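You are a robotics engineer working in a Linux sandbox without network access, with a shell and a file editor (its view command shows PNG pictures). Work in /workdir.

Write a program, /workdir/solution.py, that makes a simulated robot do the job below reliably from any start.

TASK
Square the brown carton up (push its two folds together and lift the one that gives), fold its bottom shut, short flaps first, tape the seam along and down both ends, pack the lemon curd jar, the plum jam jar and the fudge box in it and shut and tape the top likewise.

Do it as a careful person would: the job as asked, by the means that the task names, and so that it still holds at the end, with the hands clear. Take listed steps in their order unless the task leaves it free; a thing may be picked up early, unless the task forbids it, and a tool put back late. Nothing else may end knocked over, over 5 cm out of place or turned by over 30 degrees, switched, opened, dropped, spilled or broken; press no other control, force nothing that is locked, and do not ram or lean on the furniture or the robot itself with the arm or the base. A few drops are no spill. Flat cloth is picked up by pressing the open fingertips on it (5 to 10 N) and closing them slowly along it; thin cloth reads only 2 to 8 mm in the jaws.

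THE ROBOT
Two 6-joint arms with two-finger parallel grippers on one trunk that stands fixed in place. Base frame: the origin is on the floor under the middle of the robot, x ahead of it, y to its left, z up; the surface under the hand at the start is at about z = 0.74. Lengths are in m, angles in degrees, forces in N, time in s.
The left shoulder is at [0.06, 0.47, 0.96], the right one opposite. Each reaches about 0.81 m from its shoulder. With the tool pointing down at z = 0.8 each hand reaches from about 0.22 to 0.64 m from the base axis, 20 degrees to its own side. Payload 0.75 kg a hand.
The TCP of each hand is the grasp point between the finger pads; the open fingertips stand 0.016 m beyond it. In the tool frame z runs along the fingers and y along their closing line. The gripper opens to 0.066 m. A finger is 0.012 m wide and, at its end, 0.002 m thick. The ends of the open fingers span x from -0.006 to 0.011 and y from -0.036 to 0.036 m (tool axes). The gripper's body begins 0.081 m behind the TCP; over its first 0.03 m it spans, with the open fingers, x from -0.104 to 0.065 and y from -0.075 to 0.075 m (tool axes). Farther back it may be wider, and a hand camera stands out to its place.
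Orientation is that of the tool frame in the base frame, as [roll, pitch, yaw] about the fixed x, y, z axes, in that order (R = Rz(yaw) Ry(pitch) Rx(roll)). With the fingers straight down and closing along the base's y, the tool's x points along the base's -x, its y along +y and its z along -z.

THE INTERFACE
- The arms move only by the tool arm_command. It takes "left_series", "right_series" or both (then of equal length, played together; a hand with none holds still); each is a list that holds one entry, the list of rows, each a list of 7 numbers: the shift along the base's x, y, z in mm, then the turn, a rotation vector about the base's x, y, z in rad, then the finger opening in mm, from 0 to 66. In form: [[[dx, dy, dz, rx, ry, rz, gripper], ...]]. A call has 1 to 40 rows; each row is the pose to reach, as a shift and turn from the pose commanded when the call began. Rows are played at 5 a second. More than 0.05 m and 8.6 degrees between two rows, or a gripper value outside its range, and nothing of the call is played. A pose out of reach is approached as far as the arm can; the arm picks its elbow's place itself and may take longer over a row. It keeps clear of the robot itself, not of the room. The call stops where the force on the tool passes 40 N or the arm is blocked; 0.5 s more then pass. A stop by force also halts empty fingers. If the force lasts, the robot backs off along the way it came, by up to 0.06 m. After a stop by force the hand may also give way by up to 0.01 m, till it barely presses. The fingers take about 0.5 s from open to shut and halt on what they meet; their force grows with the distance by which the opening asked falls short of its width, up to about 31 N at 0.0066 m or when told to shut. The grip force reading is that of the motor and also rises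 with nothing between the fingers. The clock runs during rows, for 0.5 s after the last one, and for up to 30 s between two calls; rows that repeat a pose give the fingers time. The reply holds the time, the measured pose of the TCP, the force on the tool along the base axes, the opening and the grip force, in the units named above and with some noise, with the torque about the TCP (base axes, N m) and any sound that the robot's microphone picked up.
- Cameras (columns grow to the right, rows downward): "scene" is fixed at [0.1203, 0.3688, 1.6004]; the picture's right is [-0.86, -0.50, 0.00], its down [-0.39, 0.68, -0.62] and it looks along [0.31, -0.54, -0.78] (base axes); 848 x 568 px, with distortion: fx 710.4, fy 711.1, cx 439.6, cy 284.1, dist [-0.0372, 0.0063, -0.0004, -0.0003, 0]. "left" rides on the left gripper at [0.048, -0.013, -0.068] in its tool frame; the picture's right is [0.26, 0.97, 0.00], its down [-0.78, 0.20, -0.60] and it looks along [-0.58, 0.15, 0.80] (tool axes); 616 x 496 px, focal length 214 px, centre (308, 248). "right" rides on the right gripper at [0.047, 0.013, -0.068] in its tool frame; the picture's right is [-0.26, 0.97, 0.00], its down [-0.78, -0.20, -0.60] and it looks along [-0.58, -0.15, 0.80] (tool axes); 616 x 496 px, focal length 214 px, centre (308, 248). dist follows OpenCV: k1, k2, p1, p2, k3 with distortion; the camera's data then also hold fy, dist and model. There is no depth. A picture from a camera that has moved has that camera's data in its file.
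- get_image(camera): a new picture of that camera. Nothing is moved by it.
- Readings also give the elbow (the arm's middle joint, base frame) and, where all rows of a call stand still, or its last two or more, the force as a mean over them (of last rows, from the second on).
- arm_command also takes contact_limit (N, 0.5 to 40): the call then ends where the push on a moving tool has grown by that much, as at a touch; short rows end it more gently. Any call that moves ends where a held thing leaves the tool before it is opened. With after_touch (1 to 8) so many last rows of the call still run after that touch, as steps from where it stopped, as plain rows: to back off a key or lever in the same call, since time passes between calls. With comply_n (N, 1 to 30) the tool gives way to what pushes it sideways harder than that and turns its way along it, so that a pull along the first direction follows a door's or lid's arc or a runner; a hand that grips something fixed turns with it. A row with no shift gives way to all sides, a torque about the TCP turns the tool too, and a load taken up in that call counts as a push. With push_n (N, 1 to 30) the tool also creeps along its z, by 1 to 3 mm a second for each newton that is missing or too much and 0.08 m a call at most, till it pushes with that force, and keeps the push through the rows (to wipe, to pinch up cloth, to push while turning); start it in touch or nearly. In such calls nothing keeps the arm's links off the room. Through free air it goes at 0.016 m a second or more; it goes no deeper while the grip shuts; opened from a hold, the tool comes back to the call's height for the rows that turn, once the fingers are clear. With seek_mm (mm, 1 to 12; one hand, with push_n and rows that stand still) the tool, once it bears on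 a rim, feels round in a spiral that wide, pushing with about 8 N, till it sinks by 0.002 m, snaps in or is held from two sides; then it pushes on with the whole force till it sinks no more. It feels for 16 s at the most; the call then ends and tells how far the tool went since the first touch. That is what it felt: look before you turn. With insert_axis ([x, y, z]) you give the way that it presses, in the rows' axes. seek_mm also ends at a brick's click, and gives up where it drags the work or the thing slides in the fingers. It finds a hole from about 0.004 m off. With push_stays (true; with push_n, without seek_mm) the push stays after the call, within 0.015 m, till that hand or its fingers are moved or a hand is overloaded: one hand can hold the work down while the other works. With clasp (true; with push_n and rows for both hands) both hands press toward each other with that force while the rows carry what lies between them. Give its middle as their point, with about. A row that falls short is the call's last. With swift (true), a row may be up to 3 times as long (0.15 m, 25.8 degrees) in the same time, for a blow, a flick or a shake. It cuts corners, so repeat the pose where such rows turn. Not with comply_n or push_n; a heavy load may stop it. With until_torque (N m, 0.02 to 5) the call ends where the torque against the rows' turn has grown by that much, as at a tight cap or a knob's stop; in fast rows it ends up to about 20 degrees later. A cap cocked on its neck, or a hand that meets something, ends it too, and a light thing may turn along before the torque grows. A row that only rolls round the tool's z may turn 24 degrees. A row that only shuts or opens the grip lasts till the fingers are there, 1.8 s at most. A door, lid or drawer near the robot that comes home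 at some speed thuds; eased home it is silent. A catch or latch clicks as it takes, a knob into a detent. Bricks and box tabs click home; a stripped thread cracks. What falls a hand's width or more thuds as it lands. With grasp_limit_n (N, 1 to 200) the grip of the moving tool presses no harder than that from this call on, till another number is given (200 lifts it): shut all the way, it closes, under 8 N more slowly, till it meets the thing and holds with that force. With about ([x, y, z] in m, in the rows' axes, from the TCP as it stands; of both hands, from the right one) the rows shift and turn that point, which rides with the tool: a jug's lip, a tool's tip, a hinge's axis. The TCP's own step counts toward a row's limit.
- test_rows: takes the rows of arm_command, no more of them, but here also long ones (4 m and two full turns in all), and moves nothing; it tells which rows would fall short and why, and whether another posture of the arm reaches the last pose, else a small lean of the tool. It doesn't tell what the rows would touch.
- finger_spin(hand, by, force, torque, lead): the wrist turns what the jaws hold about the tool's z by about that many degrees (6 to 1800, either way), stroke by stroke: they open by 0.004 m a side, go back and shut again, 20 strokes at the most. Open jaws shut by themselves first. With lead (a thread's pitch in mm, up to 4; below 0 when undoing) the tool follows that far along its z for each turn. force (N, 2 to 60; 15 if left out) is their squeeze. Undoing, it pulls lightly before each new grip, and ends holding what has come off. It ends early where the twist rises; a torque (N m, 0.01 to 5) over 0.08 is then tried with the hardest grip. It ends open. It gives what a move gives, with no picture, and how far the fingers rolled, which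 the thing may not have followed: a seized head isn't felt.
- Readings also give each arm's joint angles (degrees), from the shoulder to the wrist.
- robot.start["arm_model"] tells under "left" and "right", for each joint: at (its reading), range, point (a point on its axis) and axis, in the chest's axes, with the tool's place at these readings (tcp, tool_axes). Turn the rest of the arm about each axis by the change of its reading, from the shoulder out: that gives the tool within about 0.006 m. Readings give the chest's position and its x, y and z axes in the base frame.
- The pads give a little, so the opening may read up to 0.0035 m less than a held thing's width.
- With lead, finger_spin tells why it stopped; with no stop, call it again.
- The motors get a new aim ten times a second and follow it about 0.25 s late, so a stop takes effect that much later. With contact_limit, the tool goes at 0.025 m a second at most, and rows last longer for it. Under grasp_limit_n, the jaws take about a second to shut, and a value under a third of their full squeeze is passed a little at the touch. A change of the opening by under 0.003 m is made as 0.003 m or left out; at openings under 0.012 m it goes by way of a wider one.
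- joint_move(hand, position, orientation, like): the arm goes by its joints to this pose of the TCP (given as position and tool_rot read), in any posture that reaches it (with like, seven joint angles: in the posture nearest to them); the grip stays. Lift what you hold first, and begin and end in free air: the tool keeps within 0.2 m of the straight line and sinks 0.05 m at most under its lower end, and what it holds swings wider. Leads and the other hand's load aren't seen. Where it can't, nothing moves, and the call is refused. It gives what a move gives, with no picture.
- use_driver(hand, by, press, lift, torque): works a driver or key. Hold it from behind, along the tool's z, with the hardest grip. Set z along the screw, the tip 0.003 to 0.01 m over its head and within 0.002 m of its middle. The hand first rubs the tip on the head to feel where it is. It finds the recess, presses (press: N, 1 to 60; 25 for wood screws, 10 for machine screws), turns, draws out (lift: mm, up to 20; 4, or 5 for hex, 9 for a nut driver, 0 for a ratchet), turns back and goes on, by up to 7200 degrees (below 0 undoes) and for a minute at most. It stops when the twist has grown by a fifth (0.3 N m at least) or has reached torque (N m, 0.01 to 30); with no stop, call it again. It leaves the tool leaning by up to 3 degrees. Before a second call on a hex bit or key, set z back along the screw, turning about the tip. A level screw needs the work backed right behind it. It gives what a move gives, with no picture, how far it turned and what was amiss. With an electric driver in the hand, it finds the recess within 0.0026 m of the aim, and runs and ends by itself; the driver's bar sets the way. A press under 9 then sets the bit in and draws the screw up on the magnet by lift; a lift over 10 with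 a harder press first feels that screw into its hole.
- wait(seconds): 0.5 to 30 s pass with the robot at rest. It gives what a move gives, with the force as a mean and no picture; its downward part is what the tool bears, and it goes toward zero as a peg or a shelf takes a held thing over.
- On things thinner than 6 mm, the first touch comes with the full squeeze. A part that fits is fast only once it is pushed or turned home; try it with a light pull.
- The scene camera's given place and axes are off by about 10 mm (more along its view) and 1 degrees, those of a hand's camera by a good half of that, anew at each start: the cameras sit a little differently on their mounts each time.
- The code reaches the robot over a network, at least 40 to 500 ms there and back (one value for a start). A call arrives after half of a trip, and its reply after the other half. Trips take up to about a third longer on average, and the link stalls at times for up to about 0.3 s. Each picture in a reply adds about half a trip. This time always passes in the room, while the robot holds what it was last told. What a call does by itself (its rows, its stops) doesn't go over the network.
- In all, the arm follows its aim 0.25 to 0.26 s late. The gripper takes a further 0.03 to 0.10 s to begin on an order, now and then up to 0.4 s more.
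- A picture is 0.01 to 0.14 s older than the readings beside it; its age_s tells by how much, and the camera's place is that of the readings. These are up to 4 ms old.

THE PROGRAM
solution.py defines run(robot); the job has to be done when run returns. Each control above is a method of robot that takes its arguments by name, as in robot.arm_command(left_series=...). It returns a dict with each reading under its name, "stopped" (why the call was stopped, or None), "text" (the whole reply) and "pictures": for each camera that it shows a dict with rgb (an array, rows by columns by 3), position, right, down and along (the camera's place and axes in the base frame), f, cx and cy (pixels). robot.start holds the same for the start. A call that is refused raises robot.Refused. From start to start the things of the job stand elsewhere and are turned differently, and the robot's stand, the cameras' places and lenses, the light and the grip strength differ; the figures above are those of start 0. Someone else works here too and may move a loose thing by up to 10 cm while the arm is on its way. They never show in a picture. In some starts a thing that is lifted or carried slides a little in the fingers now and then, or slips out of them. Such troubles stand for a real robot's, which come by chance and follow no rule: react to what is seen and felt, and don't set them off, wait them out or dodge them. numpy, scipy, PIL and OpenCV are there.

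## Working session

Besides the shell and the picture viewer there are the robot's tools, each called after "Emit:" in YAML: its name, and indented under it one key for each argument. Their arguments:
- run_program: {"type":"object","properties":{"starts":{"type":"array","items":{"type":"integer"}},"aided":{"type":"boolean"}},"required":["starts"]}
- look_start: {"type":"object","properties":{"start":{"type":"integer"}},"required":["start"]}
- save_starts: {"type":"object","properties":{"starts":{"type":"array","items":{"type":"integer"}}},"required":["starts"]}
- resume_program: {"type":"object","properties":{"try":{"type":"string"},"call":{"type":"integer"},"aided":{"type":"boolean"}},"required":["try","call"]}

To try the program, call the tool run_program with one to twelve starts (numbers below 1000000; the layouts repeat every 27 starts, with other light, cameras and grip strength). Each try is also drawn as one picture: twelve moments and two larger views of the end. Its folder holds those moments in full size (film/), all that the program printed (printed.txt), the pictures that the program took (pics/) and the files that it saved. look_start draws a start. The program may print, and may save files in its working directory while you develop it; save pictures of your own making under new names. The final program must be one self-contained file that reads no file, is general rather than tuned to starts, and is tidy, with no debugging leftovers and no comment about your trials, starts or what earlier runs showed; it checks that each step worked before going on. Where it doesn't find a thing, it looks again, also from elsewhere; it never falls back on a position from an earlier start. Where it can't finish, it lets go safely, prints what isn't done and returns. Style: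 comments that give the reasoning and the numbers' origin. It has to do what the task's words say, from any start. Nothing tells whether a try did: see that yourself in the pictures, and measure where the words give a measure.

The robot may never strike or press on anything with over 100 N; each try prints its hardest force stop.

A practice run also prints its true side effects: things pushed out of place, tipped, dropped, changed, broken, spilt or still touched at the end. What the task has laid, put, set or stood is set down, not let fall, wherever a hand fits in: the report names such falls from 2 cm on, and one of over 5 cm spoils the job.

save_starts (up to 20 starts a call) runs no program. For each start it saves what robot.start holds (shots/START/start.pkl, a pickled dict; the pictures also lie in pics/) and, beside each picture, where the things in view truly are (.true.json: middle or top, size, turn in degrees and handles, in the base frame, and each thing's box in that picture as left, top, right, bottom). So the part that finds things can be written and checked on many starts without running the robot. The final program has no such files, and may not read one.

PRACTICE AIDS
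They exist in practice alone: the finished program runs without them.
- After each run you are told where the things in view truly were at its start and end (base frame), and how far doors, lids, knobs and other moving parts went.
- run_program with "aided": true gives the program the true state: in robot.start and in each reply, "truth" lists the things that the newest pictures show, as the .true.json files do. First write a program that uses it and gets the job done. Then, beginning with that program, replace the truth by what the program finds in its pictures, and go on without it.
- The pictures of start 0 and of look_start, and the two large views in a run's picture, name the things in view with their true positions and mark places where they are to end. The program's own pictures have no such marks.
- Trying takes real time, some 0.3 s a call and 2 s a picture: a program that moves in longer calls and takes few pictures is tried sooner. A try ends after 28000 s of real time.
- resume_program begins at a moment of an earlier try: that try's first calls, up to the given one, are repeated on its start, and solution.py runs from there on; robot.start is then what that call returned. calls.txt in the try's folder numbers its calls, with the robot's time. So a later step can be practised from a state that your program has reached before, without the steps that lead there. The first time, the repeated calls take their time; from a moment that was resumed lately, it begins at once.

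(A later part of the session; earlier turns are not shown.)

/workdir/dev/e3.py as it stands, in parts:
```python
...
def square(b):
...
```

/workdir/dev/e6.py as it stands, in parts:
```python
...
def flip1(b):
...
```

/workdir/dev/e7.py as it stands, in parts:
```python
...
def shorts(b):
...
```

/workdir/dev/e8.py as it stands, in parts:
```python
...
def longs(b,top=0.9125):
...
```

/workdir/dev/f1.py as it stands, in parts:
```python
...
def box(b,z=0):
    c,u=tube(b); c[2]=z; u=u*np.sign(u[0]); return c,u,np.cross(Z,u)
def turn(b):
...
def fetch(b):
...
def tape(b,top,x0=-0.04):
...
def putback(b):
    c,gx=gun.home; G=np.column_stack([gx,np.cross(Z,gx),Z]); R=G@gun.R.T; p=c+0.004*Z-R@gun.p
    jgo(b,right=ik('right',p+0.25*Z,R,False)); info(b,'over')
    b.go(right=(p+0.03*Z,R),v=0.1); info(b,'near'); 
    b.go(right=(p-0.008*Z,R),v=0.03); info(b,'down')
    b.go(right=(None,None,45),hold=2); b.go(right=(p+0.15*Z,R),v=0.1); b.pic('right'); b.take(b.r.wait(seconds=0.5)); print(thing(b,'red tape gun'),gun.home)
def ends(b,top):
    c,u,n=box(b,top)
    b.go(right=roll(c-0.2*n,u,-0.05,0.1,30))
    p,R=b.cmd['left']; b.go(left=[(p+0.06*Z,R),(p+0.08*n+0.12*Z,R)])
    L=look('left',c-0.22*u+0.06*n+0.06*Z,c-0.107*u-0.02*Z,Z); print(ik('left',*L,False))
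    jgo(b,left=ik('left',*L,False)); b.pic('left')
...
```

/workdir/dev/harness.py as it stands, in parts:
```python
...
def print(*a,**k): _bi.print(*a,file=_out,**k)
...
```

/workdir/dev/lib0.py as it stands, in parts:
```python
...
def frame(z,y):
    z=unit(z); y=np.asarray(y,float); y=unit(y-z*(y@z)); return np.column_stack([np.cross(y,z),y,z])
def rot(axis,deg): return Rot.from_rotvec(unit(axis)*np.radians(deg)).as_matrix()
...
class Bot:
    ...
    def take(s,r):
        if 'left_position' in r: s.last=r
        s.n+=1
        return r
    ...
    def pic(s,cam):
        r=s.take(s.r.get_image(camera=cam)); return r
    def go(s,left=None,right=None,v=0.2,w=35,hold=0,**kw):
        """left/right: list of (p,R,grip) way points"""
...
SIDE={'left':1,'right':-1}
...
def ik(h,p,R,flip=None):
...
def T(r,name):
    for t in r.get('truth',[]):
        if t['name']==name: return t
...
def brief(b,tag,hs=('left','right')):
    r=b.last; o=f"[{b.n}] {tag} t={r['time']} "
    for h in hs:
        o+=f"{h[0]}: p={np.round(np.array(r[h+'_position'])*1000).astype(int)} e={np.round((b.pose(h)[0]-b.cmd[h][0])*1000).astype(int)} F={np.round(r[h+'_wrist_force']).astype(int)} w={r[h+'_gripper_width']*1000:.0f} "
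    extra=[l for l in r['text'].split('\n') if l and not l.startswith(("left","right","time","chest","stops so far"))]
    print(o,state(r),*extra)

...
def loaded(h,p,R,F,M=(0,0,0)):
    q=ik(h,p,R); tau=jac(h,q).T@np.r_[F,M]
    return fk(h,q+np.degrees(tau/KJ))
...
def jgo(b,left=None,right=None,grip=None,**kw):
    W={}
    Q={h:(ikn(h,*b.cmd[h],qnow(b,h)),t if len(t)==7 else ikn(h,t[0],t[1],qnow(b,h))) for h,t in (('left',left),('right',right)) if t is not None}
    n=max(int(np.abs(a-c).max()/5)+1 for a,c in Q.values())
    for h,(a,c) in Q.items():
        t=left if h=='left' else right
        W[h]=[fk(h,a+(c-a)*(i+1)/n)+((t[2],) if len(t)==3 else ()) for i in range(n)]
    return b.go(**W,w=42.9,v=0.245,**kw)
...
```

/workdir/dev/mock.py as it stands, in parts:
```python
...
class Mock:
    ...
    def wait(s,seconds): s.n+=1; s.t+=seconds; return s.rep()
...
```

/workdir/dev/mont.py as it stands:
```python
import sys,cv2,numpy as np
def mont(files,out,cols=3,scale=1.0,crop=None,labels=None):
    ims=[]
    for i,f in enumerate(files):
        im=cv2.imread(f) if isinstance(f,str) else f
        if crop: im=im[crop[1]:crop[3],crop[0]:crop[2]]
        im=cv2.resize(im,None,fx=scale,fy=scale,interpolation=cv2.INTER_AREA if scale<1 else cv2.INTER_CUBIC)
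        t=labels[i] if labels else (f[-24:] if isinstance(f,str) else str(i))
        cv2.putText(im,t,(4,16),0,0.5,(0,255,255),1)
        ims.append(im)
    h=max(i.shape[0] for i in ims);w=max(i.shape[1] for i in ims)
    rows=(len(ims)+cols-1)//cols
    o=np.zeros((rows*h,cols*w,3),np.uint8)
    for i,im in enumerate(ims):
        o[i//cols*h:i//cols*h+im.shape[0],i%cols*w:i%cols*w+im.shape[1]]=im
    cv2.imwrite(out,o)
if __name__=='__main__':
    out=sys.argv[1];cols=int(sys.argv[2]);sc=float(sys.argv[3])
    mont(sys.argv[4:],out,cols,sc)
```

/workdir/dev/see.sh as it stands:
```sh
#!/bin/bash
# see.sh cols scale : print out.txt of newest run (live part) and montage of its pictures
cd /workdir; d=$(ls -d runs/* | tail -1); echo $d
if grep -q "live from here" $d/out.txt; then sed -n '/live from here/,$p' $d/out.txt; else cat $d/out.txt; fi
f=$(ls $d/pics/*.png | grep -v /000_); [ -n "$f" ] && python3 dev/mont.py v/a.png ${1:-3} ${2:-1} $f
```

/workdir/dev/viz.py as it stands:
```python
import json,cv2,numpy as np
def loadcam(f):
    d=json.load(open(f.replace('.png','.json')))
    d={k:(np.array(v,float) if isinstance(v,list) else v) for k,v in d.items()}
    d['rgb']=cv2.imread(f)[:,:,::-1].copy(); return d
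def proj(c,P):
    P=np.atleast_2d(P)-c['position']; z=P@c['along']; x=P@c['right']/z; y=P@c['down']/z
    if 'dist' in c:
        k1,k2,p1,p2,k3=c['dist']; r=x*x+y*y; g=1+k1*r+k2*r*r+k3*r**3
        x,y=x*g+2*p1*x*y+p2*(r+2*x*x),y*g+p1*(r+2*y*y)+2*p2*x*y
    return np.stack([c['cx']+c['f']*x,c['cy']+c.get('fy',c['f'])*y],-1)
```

View /workdir/runs/049_start11/film.png

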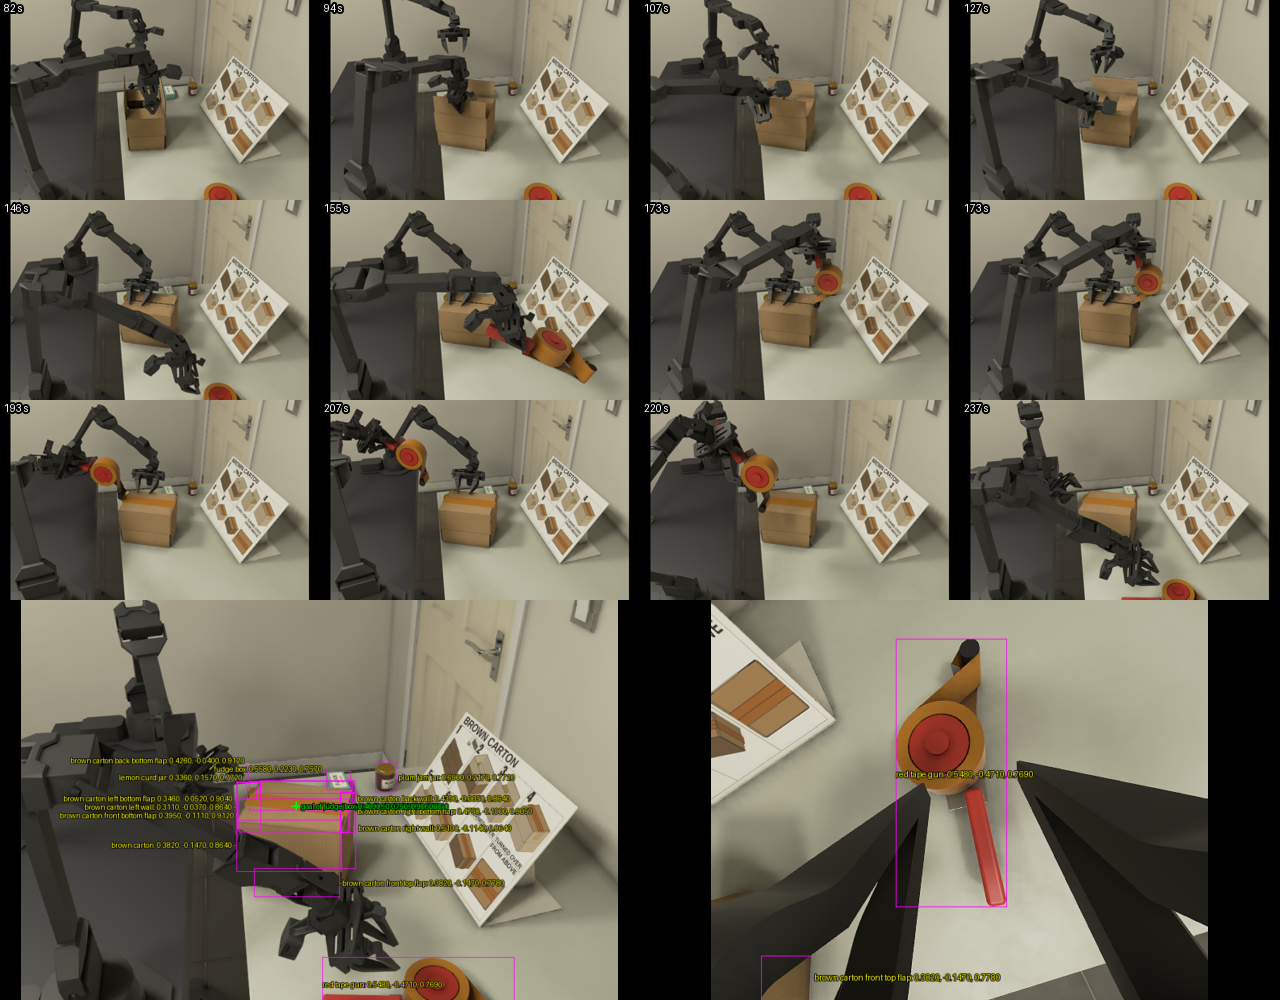

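```bash
cd /workdir; cat > dev/g1.py <<'E'
def clasp(c,n,m,half,tilt,gap=0,F=0):
    """n: toward the left hand; m: tool +x lies along it; tilt>0: tool z leans toward m"""
    out={}
    for h in SIDE:
        d=-n*SIDE[h]; t=np.radians(tilt)
        z=d*np.cos(t)+m*np.sin(t); x=m*np.cos(t)-d*np.sin(t); R=np.column_stack([x,np.cross(z,x),z])
        edge=0.0025-0.0085*np.clip(tilt/8,-1,1)
        out[h]=loaded(h,c-d*(half+gap)-R@[edge,0,0.016],R,F*d)
    return out
def ways(W): return {h:[w[h] for w in W] for h in W[0]}
def flip2(b):
    c,u,n=box(b,0.85); half=0.0785; F=6
    b.go(right=(b.cmd['right'][0]+0.12*Z,None))
    P=clasp(c+0.12*Z,n,Z,half,-35,0.05); b.grip=dict(left=66,right=66)
    Q={h:ik(h,*P[h],False) for h in P}; print(Q); jgo(b,**Q); brief(b,'over')
    b.go(**clasp(c,n,Z,half,-35,0.025),v=0.1); brief(b,'beside')
    b.go(**clasp(c,n,Z,half,-35),v=0.05); brief(b,'touch')
    b.go(**clasp(c,n,Z,half,-35,F=F),v=0.05); brief(b,'squeeze'); b.pic('scene')
    b.go(**clasp(c+0.04*Z,n,Z,half,-35,F=F),v=0.05); brief(b,'lift')
    a=np.radians(PSI2); u1=np.array([np.cos(a),np.sin(a),0]); n1=np.cross(Z,u1); c1=SPOT2+0.95*Z
    b.go(**clasp(c1,n1,Z,half,0,F=F),v=0.08); brief(b,'level'); b.pic('scene')
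    W=[clasp(c1,n1,rot(n1,-a)@Z,half,0,F=F) for a in range(6,181,6)]
    print([np.round(ik(h,*w[h],False)) for w in W[::14] for h in SIDE])
    b.go(**ways(W)); brief(b,'turned'); b.pic('scene')
    c1[2]=0.8045
    b.go(**clasp(c1+0.015*Z,n1,-Z,half,30,F=F),v=0.08); brief(b,'low'); b.pic('scene')
    b.go(**clasp(c1-0.008*Z,n1,-Z,half,30,F=F),v=0.04); brief(b,'down')
    b.go(**clasp(c1,n1,-Z,half,30,0.025),v=0.05); brief(b,'release')
    b.go(**clasp(c1+0.17*Z,n1,-Z,half,30,0.07),v=0.1); b.pic('scene'); b.take(b.r.wait(seconds=0.5)); brief(b,'up')
PSI2=-20; SPOT2=np.array([0.39,-0.06,0])
def spread(b):
    c,u,n=box(b,0.836)
    def pt(s,hh,F=0,Fz=0):
        o={}
        for h in SIDE:
            d=n*SIDE[h]; H=c+0.075*d
            R=frame(-Z-0.35*d,n)
            o[h]=loaded(h,H+s*d+hh*Z-R@[0.0025,-0.033*SIDE[h],0.016],R,F*d-Fz*Z)+(66,)
        return o
    P=pt(-0.02,0.11); Q={h:ik(h,*P[h][:2],False) for h in P}; print(Q); jgo(b,**Q); brief(b,'over')
    b.go(**pt(-0.02,0.055),v=0.08); brief(b,'in'); b.pic('scene')
    L=[]
    for a,r in ((0,0.055),(15,0.055),(30,0.055),(50,0.055),(70,0.055),(90,0.055),(105,0.055)):
        a=np.radians(a); M=0.2*min(1,a/0.3)
        L.append(pt(r*np.sin(a),r*np.cos(a)+0.002,M/r*np.cos(a),(M/r+1)*np.sin(a)))
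    b.go(**ways(L[:4]),v=0.06); b.pic('scene'); b.take(b.r.wait(seconds=0.5)); brief(b,'half')
    b.go(**ways(L[4:]),v=0.06); b.pic('scene'); b.take(b.r.wait(seconds=0.5)); brief(b,'fold')
    b.go(**ways([pt(0.055,0.01),pt(0.04,0.05),pt(0.03,0.12)]),v=0.08); b.pic('scene'); b.take(b.r.wait(seconds=2)); brief(b,'off')
def run(robot):
    b=Bot(robot); square(b); flip1(b); shorts(b); turn(b); longs(b); fetch(b); tape(b,0.9145); ends(b,0.9145); putback(b); flip2(b); spread(b)
E
sed -i 's/^def farlook.*/def farlook_(b,top):/' dev/f1.py
cat > dev/r.sh <<'E'
#!/bin/bash
bash /workdir/dev/mk.sh "dev/lib0.py dev/e3.py dev/e6.py dev/e7.py dev/e8.py dev/e5.py dev/f1.py dev/g1.py" $1 $2
E
bash dev/r.sh 049_start11 138
```

```text
(no output)
```

Emit:
resume_program:
  try: "049_start11"
  call: 138
  aided: true

```text
start 11: the program ran to its end; ended at 273 s after 19 calls; force stops 3, the hardest at 54 N; side effects: none; picture: runs/052_start11/film.png
truly, at the start (base frame, m): brown carton middle [0.494, -0.057, 0.742], turned -88.0 degrees; lemon curd jar middle [0.336, 0.157, 0.772], turned 67.0 degrees; brown carton inside top [0.452, -0.058, 0.818], turned -88.0 degrees; plum jam jar middle [0.69, 0.217, 0.772], turned 40.0 degrees; fudge box middle [0.558, 0.223, 0.757], turned 90.0 degrees; brown carton left bottom flap middle [0.411, -0.029, 0.748], turned to 0.0 degrees (shut 90.0, open 0.0); brown carton front bottom flap middle [0.408, -0.06, 0.742], turned to 0.0 degrees (shut 90.0, open 0.0); brown carton back bottom flap middle [0.413, -0.209, 0.751], turned to 0.0 degrees (shut 90.0, open 0.0); brown carton left wall middle [0.493, -0.027, 0.748], turned to 2.0 degrees (shut 90.0, open 0.0); brown carton right bottom flap middle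 [0.418, -0.239, 0.744], turned to -0.0 degrees (shut 90.0, open 0.0); brown carton back wall middle [0.499, -0.207, 0.751], turned to 178.0 degrees (shut 90.0, open 0.0); brown carton left top flap middle [0.576, -0.024, 0.748], turned to 0.0 degrees (shut 90.0, open 0.0); brown carton right wall middle [0.5, -0.237, 0.744], turned to 2.0 degrees (shut 90.0, open 0.0); brown carton front top flap middle [0.581, -0.054, 0.742], turned to 0.0 degrees (shut 90.0, open 0.0); brown carton back top flap middle [0.586, -0.204, 0.751], turned to 0.0 degrees (shut 90.0, open 0.0)
truly, at the end (base frame, m): brown carton middle [0.445, -0.15, 0.864], turned -15.0 degrees; lemon curd jar middle [0.336, 0.157, 0.772], turned 67.0 degrees; brown carton inside top [0.465, -0.076, 0.906], turned -15.0 degrees; plum jam jar middle [0.69, 0.217, 0.772], turned 40.0 degrees; fudge box middle [0.558, 0.223, 0.757], turned 90.0 degrees; brown carton back wall middle [0.487, -0.003, 0.864], turned to 91.1 degrees (shut 90.0, open 0.0); brown carton back bottom flap middle [0.478, -0.04, 0.912], turned to 90.5 degrees (shut 90.0, open 0.0); brown carton front bottom flap middle [0.455, -0.114, 0.912], turned to 90.6 degrees (shut 90.0, open 0.0); brown carton left bottom flap middle [0.4, -0.059, 0.904], turned to 95.9 degrees (shut 90.0, open 0.0); brown carton left wall middle [0.363, -0.049, 0.864], turned to 88.9 degrees (shut 90.0, open 0.0); brown carton right bottom flap middle [0.533, -0.094, 0.906], turned to 93.5 degrees (shut 90.0, open 0.0); brown carton back top flap middle [0.487, -0.003, 0.778], turned to 0.1 degrees (shut 90.0, open 0.0); brown carton front top flap middle [0.445, -0.15, 0.778], turned to 0.3 degrees (shut 90.0, open 0.0); brown carton left top flap middle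 [0.363, -0.049, 0.782], turned to -0.0 degrees (shut 90.0, open 0.0); brown carton right wall middle [0.57, -0.104, 0.864], turned to 88.9 degrees (shut 90.0, open 0.0); brown carton right top flap middle [0.57, -0.104, 0.782], turned to -0.0 degrees (shut 90.0, open 0.0)
truly, parts that move: brown carton left bottom flap turns from 90 (shut) to 0 (open) degrees: 0 at the start, 0 to 96.4 on the way, 95.9 at the end; brown carton front bottom flap turns from 90 (shut) to 0 (open) degrees: 0 at the start, 0 to 90.6 on the way, 90.6 at the end; brown carton back bottom flap turns from 90 (shut) to 0 (open) degrees: 0 at the start, 0 to 90.6 on the way, 90.5 at the end; brown carton left wall turns from 90 (shut) to 0 (open) degrees: 2 at the start, 2 to 88.9 on the way, 88.9 at the end; brown carton right bottom flap turns from 90 (shut) to 0 (open) degrees: -0 at the start, -0 to 95.3 on the way, 93.5 at the end; brown carton back wall turns from 90 (shut) to 0 (open) degrees: 178 at the start, 91.1 to 178 on the way, 91.1 at the end; brown carton left top flap turns from 90 (shut) to 0 (open) degrees: 0 at the start, 0 to 0 on the way, -0 at the end; brown carton right wall turns from 90 (shut) to 0 (open) degrees: 2 at the start, 2 to 88.9 on the way, 88.9 at the end
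 jgo(b,**Q); brief(b,'over')
  File "solution.py", line 525, in pt
    o[h]=loaded(h,H+s*d+hh*Z-R@[0.0025,-0.033*SIDE[h],0.016],R,F*d-Fz*Z)+(66,)
         ~~~~~~^^^^^^^^^^^^^^^^^^^^^^^^^^^^^^^^^^^^^^^^^^^^^^^^^^^^^^^^^
  File "solution.py", line 122, in loaded
    q=ik(h,p,R); tau=jac(h,q).T@np.r_[F,M]
                     ~~~^^^^^
  File "solution.py", line 115, in jac
    p,R=fk(h,q); J=np.zeros((6,7))
        ~~^^^^^
  File "solution.py", line 79, in fk
    q=np.radians(q); m=-SIDE[h]
TypeError: loop of ufunc does not support argument 0 of type NoneType which has no callable radians method
```

```bash
cd /workdir; bash dev/see.sh 3 0.6
```

```text
runs/052_start11
======== live from here
{'centre': [0.548, -0.471, 0.769], 'yaw': -12.0, 'tilt': 0, 'size': [0.307, 0.125, 0.058], 'handles': [[0.453, -0.468, 0.769]]} (array([ 0.549, -0.487,  0.765]), array([ 0.9744, -0.225 ,  0.    ]))
{'left': array([28.9075, 39.2111,  0.    , 64.2443, 56.7669, 75.9325, 83.2589]), 'right': array([ 23.364 ,  -7.4477,   0.    , 134.4458,  79.0401,  36.6198,  73.1754])}
[141] over t=248.9 l: p=[464  62 972] e=[0 0 2] F=[-10   6   0] w=66 r: p=[ 362 -214  977] e=[5 0 6] F=[1 0 3] w=66  C[0.382, -0.147, 0.864] yaw-21.0 tilt90 fbf=91 bbf=91 lbf=96 rbf=95 lw=89 btf=2 rw=89 
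[142] beside t=250.9 l: p=[457  40 857] e=[3 1 7] F=[1 0 3] w=66 r: p=[ 368 -192  854] e=[ 2 -1  4] F=[-1 -1  2] w=66  C[0.382, -0.147, 0.864] yaw-21.0 tilt90 btf=2 fbf=91 bbf=91 lbf=96 rbf=95 lw=89 rw=89 
[143] touch t=252.1 l: p=[445  18 852] e=[-1  2  2] F=[-8  5  2] w=66 r: p=[ 374 -170  852] e=[-1 -3  2] F=[-4 -4  2] w=66  C[0.383, -0.146, 0.864] yaw-21.0 tilt90 btf=2 bbf=91 fbf=91 lbf=96 rbf=95 lw=89 rw=89 
[144] squeeze t=253.3 l: p=[445  17 852] e=[21 20 -1] F=[-1 10  3] w=66 r: p=[ 375 -170  852] e=[  2 -10  -3] F=[-7 -9  0] w=66  C[0.383, -0.146, 0.864] yaw-21.0 tilt90 btf=2 bbf=91 fbf=91 lbf=96 rbf=95 lw=89 rw=89 
[146] lift t=254.8 l: p=[444  16 874] e=[ 20  20 -19] F=[ 3  4 -4] w=66 r: p=[ 374 -169  884] e=[  2  -9 -11] F=[-2 -6 -5] w=66  C[0.383, -0.147, 0.864] yaw-20.0 tilt90 fbf=91 bbf=90 btf=1 lbf=96 rbf=95 lw=89 rw=89 
[147] level t=256.4 l: p=[405  12 941] e=[ 2 -2 -7] F=[ 6 -5 -3] w=66 r: p=[ 358 -143  954] e=[4 1 5] F=[1 1 2] w=66  C[0.374, -0.16, 0.864] yaw-20.0 tilt90 fbf=91 bbf=90 lbf=96 rbf=95 lw=89 rw=89 
[array([33., 46.,  0., 80., 96., 82., 47.]), array([ 31.,  19.,   0., 139., 138.,  73.,   9.]), array([ 33.,  46.,   0.,  79.,  96.,  82., -36.]), array([ 31.,  18.,   0., 139., 137.,  73., -75.]), array([  33.,   46.,    0.,   80.,   96.,   81., -120.]), array([  31.,   17.,    0.,  139.,  138.,   72., -159.])]
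[149] turned t=263.2 l: p=[404  12 957] e=[ 1 -1  4] F=[-7  5  3] w=66 r: p=[ 356 -144  955] e=[2 0 1] F=[-3 -2  0] w=66  C[0.43, -0.159, 0.864] yaw-14.0 tilt90 lbf=96 bbf=90 fbf=91 lw=89 rbf=94 btf=1 ftf=-1 rw=89 
STOP: stopped in row 7 (right hand): the force on the tool passed its limit at 54 N (the readings are from after the stop); the commanded pose is now the measured one
[151] low t=265.3 l: p=[419  17 923] e=[0 0 0] F=[ 2 -1  0] w=66 r: p=[ 368 -135  922] e=[0 0 0] F=[3 2 1] w=66  C[0.444, -0.15, 0.864] yaw-15.0 tilt90 lbf=96 bbf=90 fbf=91 lw=89 rbf=94 rw=89  stopped in row 7 (right hand): the force on the tool passed its limit at 54 N (the readings are from after the stop); the commanded pose is now the measured one
STOP: stopped in row 8 (right hand): the force on the tool passed its limit at 41 N (the readings are from after the stop); the commanded pose is now the measured one
[153] down t=267.5 l: p=[421  17 923] e=[0 0 0] F=[-2  1  2] w=66 r: p=[ 370 -134  919] e=[0 0 0] F=[-1  0  2] w=66  C[0.446, -0.149, 0.864] yaw-15.0 tilt90 lbf=96 bbf=90 lw=89 fbf=91 rbf=94 btf=1 ftf=-1 rw=89  stopped in row 8 (right hand): the force on the tool passed its limit at 41 N (the readings are from after the stop); the commanded pose is now the measured one
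STOP: stopped in row 9 (right hand): the force on the tool passed its limit at 46 N (the readings are from after the stop); the commanded pose is now the measured one
[154] release t=269.7 l: p=[421  16 923] e=[0 0 0] F=[-2  0  1] w=66 r: p=[ 370 -135  917] e=[0 0 0] F=[-4 -2  4] w=66  C[0.446, -0.15, 0.864] yaw-15.0 tilt90 lbf=96 bbf=90 lw=89 fbf=91 rbf=94 rw=89  stopped in row 9 (right hand): the force on the tool passed its limit at 46 N (the readings are from after the stop); the commanded pose is now the measured one
[157] up t=272.7 l: p=[447  96 965] e=[  1   1 -12] F=[ 2  0 -5] w=66 r: p=[ 334 -214  975] e=[ 1  2 -3] F=[ 5  2 -3] w=66  C[0.445, -0.15, 0.864] yaw-15.0 tilt90 bbf=90 fbf=91 lbf=96 lw=89 rbf=94 rw=89 
AttributeError: 'NoneType' object has no attribute 'radians'

The above exception was the direct cause of the following exception:

Traceback (most recent call last):
  File "solution.py", line 589, in run
    try: _run(REC)
         ~~~~^^^^^
  File "solution.py", line 537, in run
    b=Bot(robot); square(b); flip1(b); shorts(b); turn(b); longs(b); fetch(b); tape(b,0.9145); ends(b,0.9145); putback(b); flip2(b); spread(b)
                                                                                                                                     ~~~~~~^^^
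  File "solution.py", line 527, in spread
    P=pt(-0.02,0.11); Q={h:ik(h,*P[h][:2],False) for h in P}; print(Q); jgo(b,**Q); brief(b,'over')
  File "solution.py", line 525, in pt
    o[h]=loaded(h,H+s*d+hh*Z-R@[0.0025,-0.033*SIDE[h],0.016],R,F*d-Fz*Z)+(66,)
         ~~~~~~^^^^^^^^^^^^^^^^^^^^^^^^^^^^^^^^^^^^^^^^^^^^^^^^^^^^^^^^^
  File "solution.py", line 122, in loaded
    q=ik(h,p,R); tau=jac(h,q).T@np.r_[F,M]
                     ~~~^^^^^
  File "solution.py", line 115, in jac
    p,R=fk(h,q); J=np.zeros((6,7))
        ~~^^^^^
  File "solution.py", line 79, in fk
    q=np.radians(q); m=-SIDE[h]
TypeError: loop of ufunc does not support argument 0 of type NoneType which has no callable radians method
```

View /workdir/v/a.png

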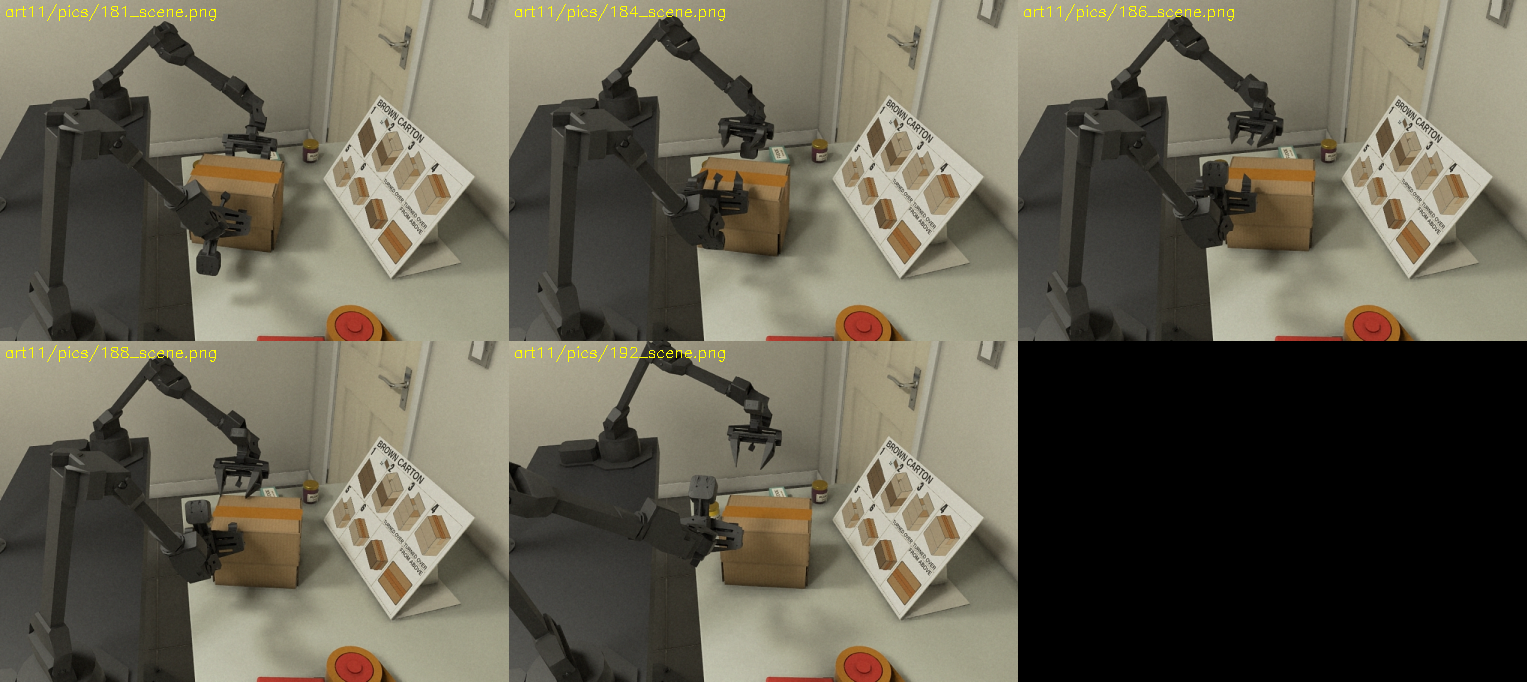

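```bash
cd /workdir; python3 - <<'E'
s=open('dev/g1.py').read()
s=s.replace("c,u,n=box(b,0.85)","c,u,n=box(b,0.88)").replace("-35","0")
s=s.replace("brief(b,'lift')\n","b.pic('scene'); b.take(b.r.wait(seconds=0.5)); brief(b,'lift')\n    if T(b.last,'brown carton')['centre'][2]<0.87: raise RuntimeError('no lift')\n")
s=s.replace("c1[2]=0.8045","c1[2]=0.7745").replace("0.95*Z","0.96*Z")
s=s.replace("    b.go(**clasp(c1+0.015*Z,n1,-Z,half,30,F=F),v=0.08)","    b.go(**ways([clasp(c1+z*Z,n1,-Z,half,t,F=F) for z,t in ((0.14,8),(0.1,16),(0.06,24),(0.015,32))]),v=0.08)").replace("half,30","half,32")
s=s.replace("R=frame(-Z-0.35*d,n)","R=frame(-Z-(0.6 if h=='left' else 0.3)*d,n)")
open('dev/g1.py','w').write(s)
E
bash dev/r.sh 049_start11 138
```

```text
(no output)
```

Emit:
resume_program:
  try: "049_start11"
  call: 138
  aided: true

```text
start 11: the program ran to its end; ended at 297 s after 33 calls; force stops 0; side effects: none; picture: runs/053_start11/film.png
truly, at the start (base frame, m): brown carton middle [0.494, -0.057, 0.742], turned -88.0 degrees; lemon curd jar middle [0.336, 0.157, 0.772], turned 67.0 degrees; brown carton inside top [0.452, -0.058, 0.818], turned -88.0 degrees; plum jam jar middle [0.69, 0.217, 0.772], turned 40.0 degrees; fudge box middle [0.558, 0.223, 0.757], turned 90.0 degrees; brown carton left bottom flap middle [0.411, -0.029, 0.748], turned to 0.0 degrees (shut 90.0, open 0.0); brown carton front bottom flap middle [0.408, -0.06, 0.742], turned to 0.0 degrees (shut 90.0, open 0.0); brown carton back bottom flap middle [0.413, -0.209, 0.751], turned to 0.0 degrees (shut 90.0, open 0.0); brown carton left wall middle [0.493, -0.027, 0.748], turned to 2.0 degrees (shut 90.0, open 0.0); brown carton right bottom flap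 middle [0.418, -0.239, 0.744], turned to -0.0 degrees (shut 90.0, open 0.0); brown carton back wall middle [0.499, -0.207, 0.751], turned to 178.0 degrees (shut 90.0, open 0.0); brown carton left top flap middle [0.576, -0.024, 0.748], turned to 0.0 degrees (shut 90.0, open 0.0); brown carton right wall middle [0.5, -0.237, 0.744], turned to 2.0 degrees (shut 90.0, open 0.0); brown carton front top flap middle [0.581, -0.054, 0.742], turned to 0.0 degrees (shut 90.0, open 0.0); brown carton back top flap middle [0.586, -0.204, 0.751], turned to 0.0 degrees (shut 90.0, open 0.0)
truly, at the end (base frame, m): brown carton middle [0.373, -0.144, 0.79], turned 159.0 degrees; brown carton inside top [0.4, -0.073, 0.748], turned 159.0 degrees; plum jam jar middle [0.69, 0.217, 0.772], turned 40.0 degrees; fudge box middle [0.558, 0.223, 0.757], turned 90.0 degrees; brown carton back top flap middle [0.437, 0.029, 0.86], turned to -55.2 degrees (shut 90.0, open 0.0); brown carton front top flap middle [0.361, -0.175, 0.858], turned to -59.3 degrees (shut 90.0, open 0.0); brown carton back wall middle [0.426, 0.0, 0.79], turned to 91.0 degrees (shut 90.0, open 0.0); brown carton left top flap middle [0.499, -0.111, 0.872], turned to -0.1 degrees (shut 90.0, open 0.0); brown carton right top flap middle [0.3, -0.034, 0.872], turned to 0.1 degrees (shut 90.0, open 0.0); brown carton back bottom flap middle [0.412, -0.036, 0.742], turned to 90.3 degrees (shut 90.0, open 0.0); brown carton front bottom flap middle [0.387, -0.109, 0.742], turned to 90.5 degrees (shut 90.0, open 0.0); brown carton left wall middle [0.499, -0.11, 0.79], turned to 89.0 degrees (shut 90.0, open 0.0); brown carton right wall middle [0.3, -0.033, 0.79], turned to 89.0 degrees (shut 90.0, open 0.0); brown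 carton left bottom flap middle [0.463, -0.097, 0.748], turned to 93.9 degrees (shut 90.0, open 0.0); brown carton right bottom flap middle [0.335, -0.047, 0.747], turned to 92.4 degrees (shut 90.0, open 0.0); red tape gun middle [0.548, -0.471, 0.769], turned -12.0 degrees
truly, parts that move: brown carton left bottom flap turns from 90 (shut) to 0 (open) degrees: 0 at the start, 0 to 96.4 on the way, 93.9 at the end; brown carton front bottom flap turns from 90 (shut) to 0 (open) degrees: 0 at the start, 0 to 90.6 on the way, 90.5 at the end; brown carton back bottom flap turns from 90 (shut) to 0 (open) degrees: 0 at the start, 0 to 90.6 on the way, 90.3 at the end; brown carton left wall turns from 90 (shut) to 0 (open) degrees: 2 at the start, 2 to 89 on the way, 89 at the end; brown carton right bottom flap turns from 90 (shut) to 0 (open) degrees: -0 at the start, -0 to 95.3 on the way, 92.4 at the end; brown carton back wall turns from 90 (shut) to 0 (open) degrees: 178 at the start, 91 to 178 on the way, 91 at the end; brown carton left top flap turns from 90 (shut) to 0 (open) degrees: 0 at the start, -0.1 to 0 on the way, -0.1 at the end; brown carton right wall turns from 90 (shut) to 0 (open) degrees: 2 at the start, 2 to 89 on the way, 89 at the end
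```

```bash
cd /workdir; bash dev/see.sh 3 0.6 | cut -c1-260
```

```text
runs/053_start11
======== live from here
{'centre': [0.548, -0.471, 0.769], 'yaw': -12.0, 'tilt': 0, 'size': [0.307, 0.125, 0.058], 'handles': [[0.453, -0.468, 0.769]]} (array([ 0.549, -0.487,  0.765]), array([ 0.9744, -0.225 ,  0.    ]))
{'left': array([25.3665, 45.1079,  0.    , 70.9377, 91.9203, 86.0776, 63.8886]), 'right': array([ 17.7387,   4.5205,   0.    , 144.3638, 124.4826,  71.1327,  25.2121])}
[141] over t=250.0 l: p=[ 464   58 1000] e=[ 1 -1  2] F=[-10   4   1] w=66 r: p=[ 363 -210 1003] e=[4 1 5] F=[3 0 2] w=66  C[0.382, -0.147, 0.864] yaw-21.0 tilt90 fbf=91 bbf=91 lbf=96 rbf=95 lw=89 rw=89 btf=2 
[142] beside t=252.0 l: p=[453  36 881] e=[0 1 3] F=[-8  5  4] w=66 r: p=[ 368 -188  880] e=[ 0 -1  3] F=[-3 -2  4] w=66  C[0.382, -0.147, 0.864] yaw-21.0 tilt90 fbf=91 bbf=91 btf=2 lbf=96 rbf=95 lw=89 rw=89 
[143] touch t=253.2 l: p=[447  16 880] e=[3 3 3] F=[-8  6  3] w=66 r: p=[ 379 -168  881] e=[ 2 -3  4] F=[-4 -4  4] w=66  C[0.385, -0.144, 0.864] yaw-21.0 tilt90 bbf=91 fbf=91 btf=2 lbf=96 rbf=95 lw=89 rw=89 
[144] squeeze t=254.4 l: p=[448  15 880] e=[25 20  2] F=[3 8 3] w=66 r: p=[ 381 -168  881] e=[  8 -10   2] F=[-4 -9  3] w=66  C[0.388, -0.145, 0.864] yaw-20.0 tilt90 bbf=91 fbf=91 btf=2 lbf=96 rbf=95 lw=89 rw=89 
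[148] lift t=257.3 l: p=[450  16 905] e=[ 27  21 -13] F=[11  2 -6] w=66 r: p=[ 384 -167  914] e=[12 -9 -5] F=[ 1 -5 -8] w=66  C[0.391, -0.146, 0.896] yaw-20.0 tilt92 bbf=90 fbf=91 lbf=96 rbf=94 lw=89 rw=89 
[149] level t=258.6 l: p=[430  32 948] e=[ 27  18 -10] F=[11  3 -5] w=66 r: p=[ 367 -152  955] e=[13 -8 -4] F=[ 2 -6 -6] w=66  C[0.373, -0.13, 0.936] yaw-19.0 tilt92 bbf=90 fbf=91 lbf=96 rbf=94 lw=89 rw=89 
[array([33., 45.,  0., 80., 96., 81., 48.]), array([ 31.,  16.,   0., 139., 138.,  72.,  10.]), array([ 33.,  45.,   0.,  79.,  96.,  81., -35.]), array([ 31.,  16.,   0., 139., 137.,  71., -73.]), array([  33.,   44.,    0.,   80.,   96.,   81., -119.]), arra
[151] turned t=265.4 l: p=[426  32 963] e=[23 18  0] F=[-7 15  1] w=66 r: p=[ 370 -159  959] e=[ 16 -15  -4] F=[ -2 -10  -4] w=66  C[0.368, -0.129, 0.985] yaw156.0 tilt94 fbf=91 bbf=90 lbf=95 rbf=93 lw=89 rw=89 
[153] low t=268.8 l: p=[425  32 800] e=[21 20  4] F=[-5 10  4] w=66 r: p=[ 359 -151  800] e=[ 3 -9  0] F=[-6 -8  4] w=66  C[0.38, -0.134, 0.79] yaw159.0 tilt90 bbf=90 fbf=91 rw=89 lbf=95 lw=89 
[155] down t=270.1 l: p=[423  32 776] e=[19 20  3] F=[-4 10  4] w=66 r: p=[ 358 -151  776] e=[  1 -10  -1] F=[-6 -7  4] w=66  C[0.38, -0.135, 0.79] yaw159.0 tilt90 bbf=90 fbf=90 rw=89 lbf=95 lw=89 
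[156] release t=271.7 l: p=[429  55 770] e=[-2  2 -8] F=[ 5 -3 -5] w=66 r: p=[ 349 -173  774] e=[ 0  0 -3] F=[ 4  2 -7] w=66  C[0.378, -0.137, 0.79] yaw159.0 tilt90 fbf=90 bbf=90 rw=89 lbf=95 lw=89 
[159] up t=275.3 l: p=[446  95 937] e=[ -1  -1 -11] F=[ 2 -1 -4] w=66 r: p=[ 332 -216  945] e=[-1 -1 -3] F=[ 0  1 -4] w=66  C[0.378, -0.137, 0.79] yaw159.0 tilt90 bbf=90 fbf=90 rw=89 lw=89 lbf=95 
{'left': array([40.3736, 42.9494,  0.    , 51.7776, 30.0048, 76.0688, 14.3824]), 'right': array([42.0634, 10.4899,  0.    , 99.1721,  9.0659, 55.7005, 58.9096])}
[160] over t=283.3 l: p=[442  20 946] e=[2 1 3] F=[-8  7 -1] w=66 r: p=[ 376 -154  952] e=[ 2 -3  0] F=[-7 -5 -2] w=66  C[0.378, -0.137, 0.79] yaw159.0 tilt90 lw=89 bbf=90 rw=89 fbf=90 lbf=95 
[161] in t=284.7 l: p=[443  20 894] e=[3 1 7] F=[ 1 -1  2] w=66 r: p=[ 378 -152  902] e=[ 4 -1  6] F=[1 1 2] w=66  C[0.378, -0.137, 0.79] yaw159.0 tilt90 bbf=90 fbf=90 lw=89 rw=89 lbf=95 
[165] half t=288.7 l: p=[450  64 867] e=[-18 -25   8] F=[  1 -10   3] w=66 r: p=[ 353 -204  882] e=[ 3 11 10] F=[4 9 7] w=66  C[0.371, -0.146, 0.79] yaw160.0 tilt90 ftf=-38 btf=-46 bbf=90 fbf=90 lw=89 rw=89 lbf=94 rbf=93 
[168] fold t=291.7 l: p=[456  78 823] e=[ -5 -10  14] F=[ 0 -2  7] w=66 r: p=[ 350 -217  834] e=[ 4  3 10] F=[0 0 9] w=66  C[0.371, -0.145, 0.79] yaw160.0 tilt90 ftf=-111 btf=-103 fbf=90 bbf=90 lbf=94 lw=89 rw=89 
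[171] off t=297.2 l: p=[460  67 940] e=[  2   1 -13] F=[ 2 -2 -4] w=66 r: p=[ 359 -200  955] e=[ 2 -2 -7] F=[ 0  0 -4] w=66  C[0.373, -0.144, 0.79] yaw159.0 tilt90 btf=-55 ftf=-59 bbf=90 fbf=90 lw=89 rw=89 lbf=94 rbf=92 
```

View /workdir/v/a.png

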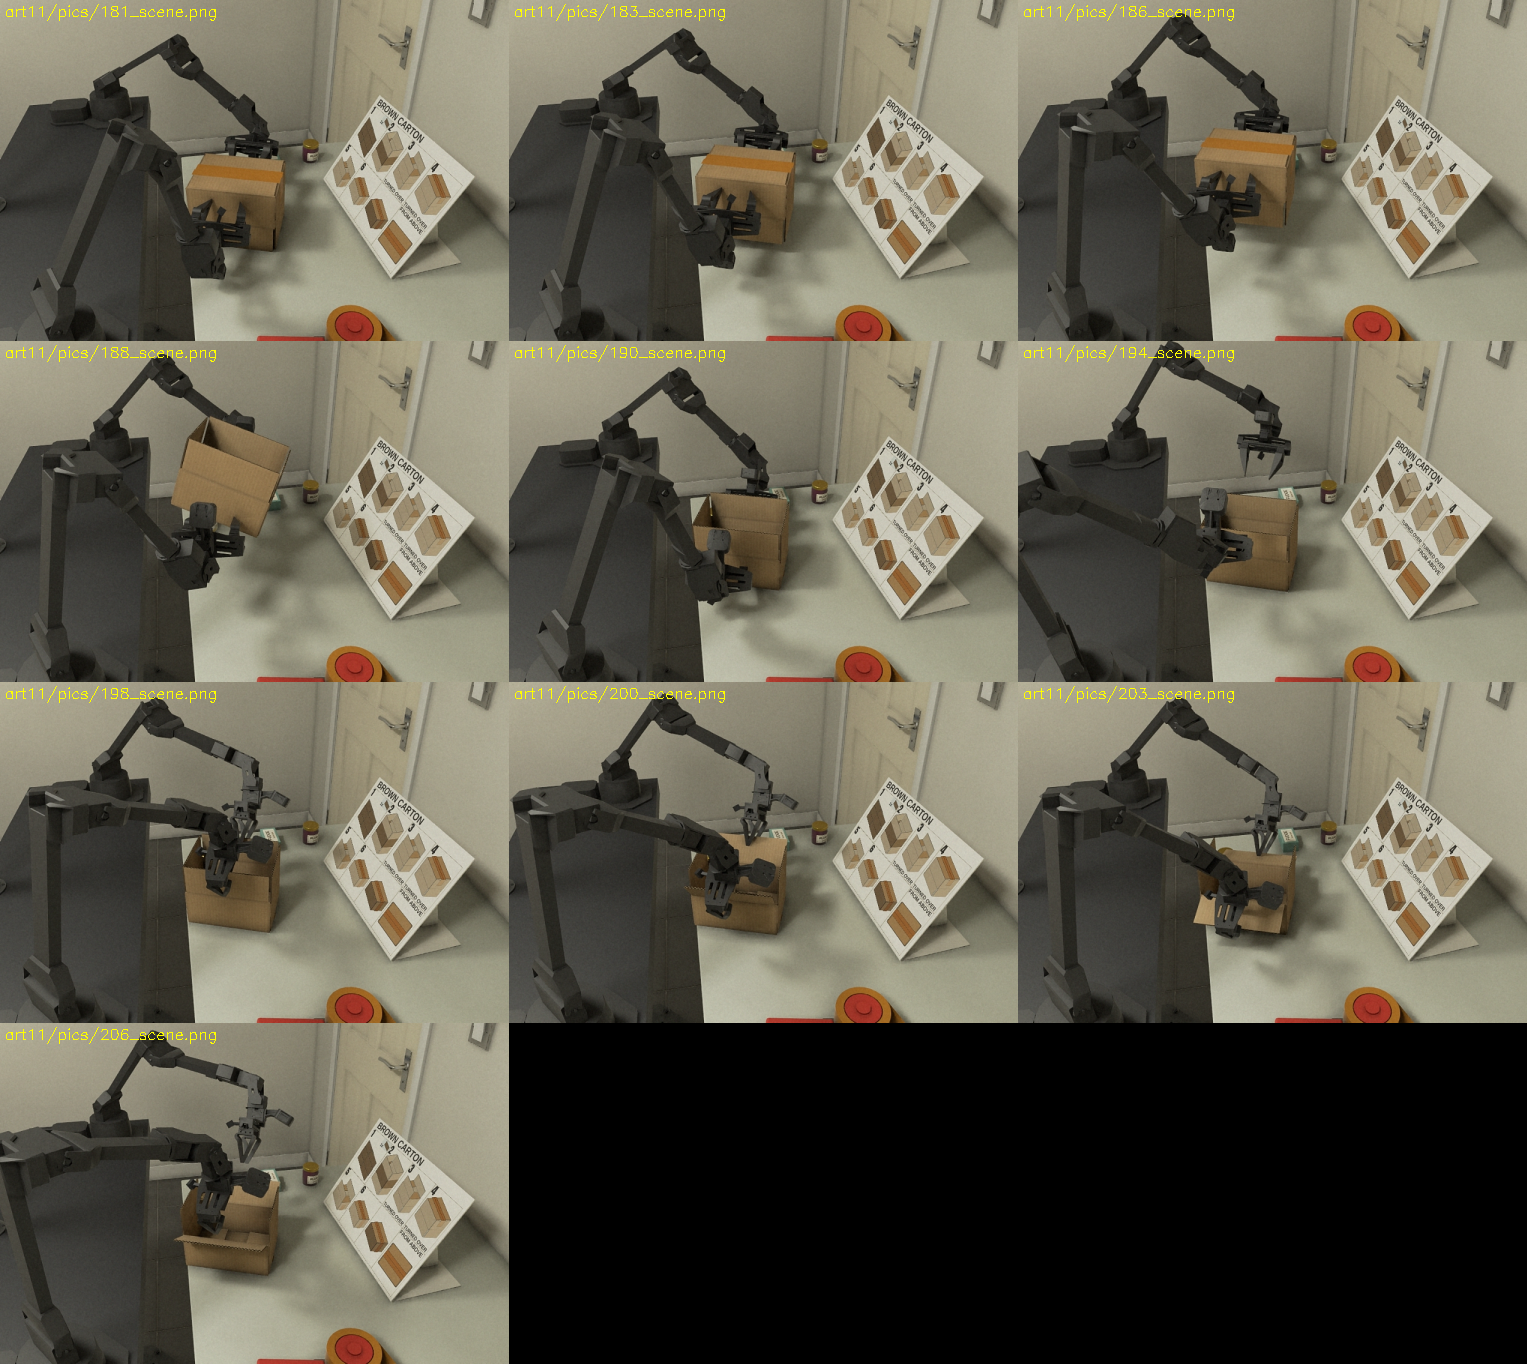

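```bash
cd /workdir; cat dev/top.py; python3 - <<'E'
import json,glob,numpy as np
for i in range(27):
    D={}
    for c in ('scene','left','right'):
        j=json.load(open(f'shots/{i}/pics/000_{c}.true.json'))
        if isinstance(j,dict): j=j.get('things',j)
        for t in j: D[t['name']]=t
    g=lambda n:(lambda t:'   --   ' if t is None else f"({t['centre'][0]:.2f},{t['centre'][1]:+.2f},{t['yaw']:4.0f})")(D.get(n))
    print(i,'C',g('brown carton'),'L',g('lemon curd jar'),'P',g('plum jam jar'),'F',g('fudge box'),'G',g('red tape gun'),'lf',g('carton leaflet'))
E
```

```text
import sys,json,cv2,numpy as np; sys.path.insert(0,'/workdir/dev')
from viz import *
def top(c,z=0.74,x0=0.1,x1=0.9,y0=-0.75,y1=0.45,res=0.004):
    xs=np.arange(x1,x0,-res); ys=np.arange(y1,y0,-res)
    X,Y=np.meshgrid(xs,ys,indexing='ij'); P=np.stack([X,Y,np.full_like(X,z)],-1).reshape(-1,3)
    uv=proj(c,P).reshape(*X.shape,2).astype(np.float32); uv[((P-c['position'])@c['along']).reshape(X.shape)<0.02]=-1
    return cv2.remap(c['rgb'][:,:,::-1],uv[...,0],uv[...,1],cv2.INTER_LINEAR)
if __name__=='__main__':
    T=[]
    for s in range(27):
        im=top(loadcam(f'shots/{s}/pics/000_scene.png')).copy()
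        for x in (0.2,0.3): r=int((0.9-x)/0.004); im[r,::4]=(0,255,255)
        im[::4,int(0.45/0.004)]=(0,255,255)
        cv2.putText(im,str(s),(3,15),0,0.5,(0,255,0),1); T.append(im)
    T+=[T[0]*0]*3
    cv2.imwrite('v/a.png',np.vstack([np.hstack(T[i:i+5]) for i in range(0,30,5)]))
0 C (0.40,-0.13,-110) L (0.31,+0.04, 162) P (0.56,+0.13, -64) F (0.43,+0.21,-163) G    --    lf    --   
1 C (0.43,-0.07, -94) L (0.29,+0.13,  56) P (0.57,+0.07,  -2) F (0.52,+0.19,  19) G (0.46,-0.50,  31) lf    --   
2 C (0.45,-0.25,-100) L (0.33,+0.07, -86) P (0.44,+0.00,  -6) F (0.42,+0.10, -56) G (0.48,-0.61,  -5) lf    --   
3 C    --    L (0.39,-0.05, -82) P (0.50,+0.04,-117) F (0.31,+0.05,  42) G (0.47,-0.61,  -2) lf    --   
4 C (0.34,-0.13, -44) L (0.32,+0.18,-136) P (0.39,+0.09,  77) F (0.46,+0.23,  36) G (0.42,-0.47,  20) lf    --   
5 C (0.43,-0.18, -57) L (0.35,+0.12,  63) P (0.60,+0.08, 133) F (0.33,+0.01, 115) G (0.46,-0.53,  28) lf    --   
6 C (0.39,-0.14, -61) L (0.57,+0.04,  60) P (0.37,+0.11, -91) F (0.28,+0.08,  89) G    --    lf    --   
7 C (0.42,-0.06, -90) L (0.28,+0.20,  79) P (0.36,+0.10,  18) F (0.46,+0.26, -24) G    --    lf    --   
8 C (0.40,-0.16, -90) L (0.43,+0.02,-168) P (0.43,+0.11, 180) F (0.60,+0.03,-148) G    --    lf    --   
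9 C (0.40,-0.14, -77) L (0.34,+0.06, -19) P (0.46,+0.06, -75) F (0.50,+0.16, -50) G    --    lf    --   
10 C (0.30,-0.08, -58) L (0.45,+0.23,-110) P (0.33,+0.16,  36) F (0.50,+0.11,  46) G    --    lf    --   
11 C (0.49,-0.06, -88) L (0.34,+0.16,  67) P (0.69,+0.22,  40) F (0.56,+0.22,  90) G    --    lf    --   
12 C (0.42,-0.10, -90) L (0.31,+0.17,  22) P (0.58,+0.12, -16) F (0.40,+0.08, 103) G    --    lf    --   
13 C (0.47,-0.10, -91) L (0.58,+0.04, 123) P (0.30,+0.06,   7) F (0.46,+0.08, -31) G (0.48,-0.55,  15) lf    --   
14 C (0.44,-0.08, -60) L (0.30,+0.11,-104) P (0.60,+0.18,-116) F (0.48,+0.14,  82) G    --    lf    --   
15 C (0.46,-0.10,-125) L (0.60,+0.17,  -7) P (0.31,+0.16,  52) F (0.50,+0.07, -19) G    --    lf    --   
16 C (0.48,-0.08, -82) L (0.66,+0.10, -22) P (0.71,+0.21,-115) F (0.55,+0.10,-179) G    --    lf    --   
17 C (0.36,-0.15,-105) L (0.38,+0.16, -44) P (0.38,+0.06, -90) F (0.61,+0.13, -30) G (0.45,-0.51,  19) lf    --   
18 C (0.35,-0.08, -97) L (0.30,+0.16,  63) P (0.64,+0.07, -89) F (0.43,+0.15,  65) G    --    lf    --   
19 C (0.52,-0.23, -96) L (0.49,-0.02, 147) P (0.60,+0.06,  88) F (0.35,+0.02,  90) G    --    lf    --   
20 C (0.42,-0.12, -84) L (0.33,+0.06, -99) P (0.30,+0.17,-125) F (0.56,+0.12, 162) G    --    lf    --   
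21 C (0.51,-0.15,-100) L (0.33,-0.09, -69) P (0.60,+0.03, -49) F (0.46,+0.04, 108) G    --    lf    --   
22 C (0.41,-0.08, -75) L (0.31,+0.14, 156) P (0.53,+0.10,-154) F (0.43,+0.18,  88) G    --    lf    --   
23 C (0.40,-0.06,-103) L (0.29,+0.12, 153) P (0.43,+0.20, -59) F (0.55,+0.12,  -6) G    --    lf    --   
24 C (0.37,-0.13, -92) L (0.31,+0.17,  81) P (0.59,-0.03,  49) F (0.46,+0.08, 105) G (0.46,-0.49,  10) lf (0.78,-0.14, -97)
25 C (0.41,-0.26, -43) L (0.47,+0.03,  92) P (0.63,-0.04,-136) F (0.38,+0.05,-110) G (0.44,-0.63,  30) lf    --   
26 C    --    L (0.35,+0.22,-124) P (0.50,+0.13,  -8) F (0.63,+0.08, 176) G (0.44,-0.51,  10) lf    --   
```

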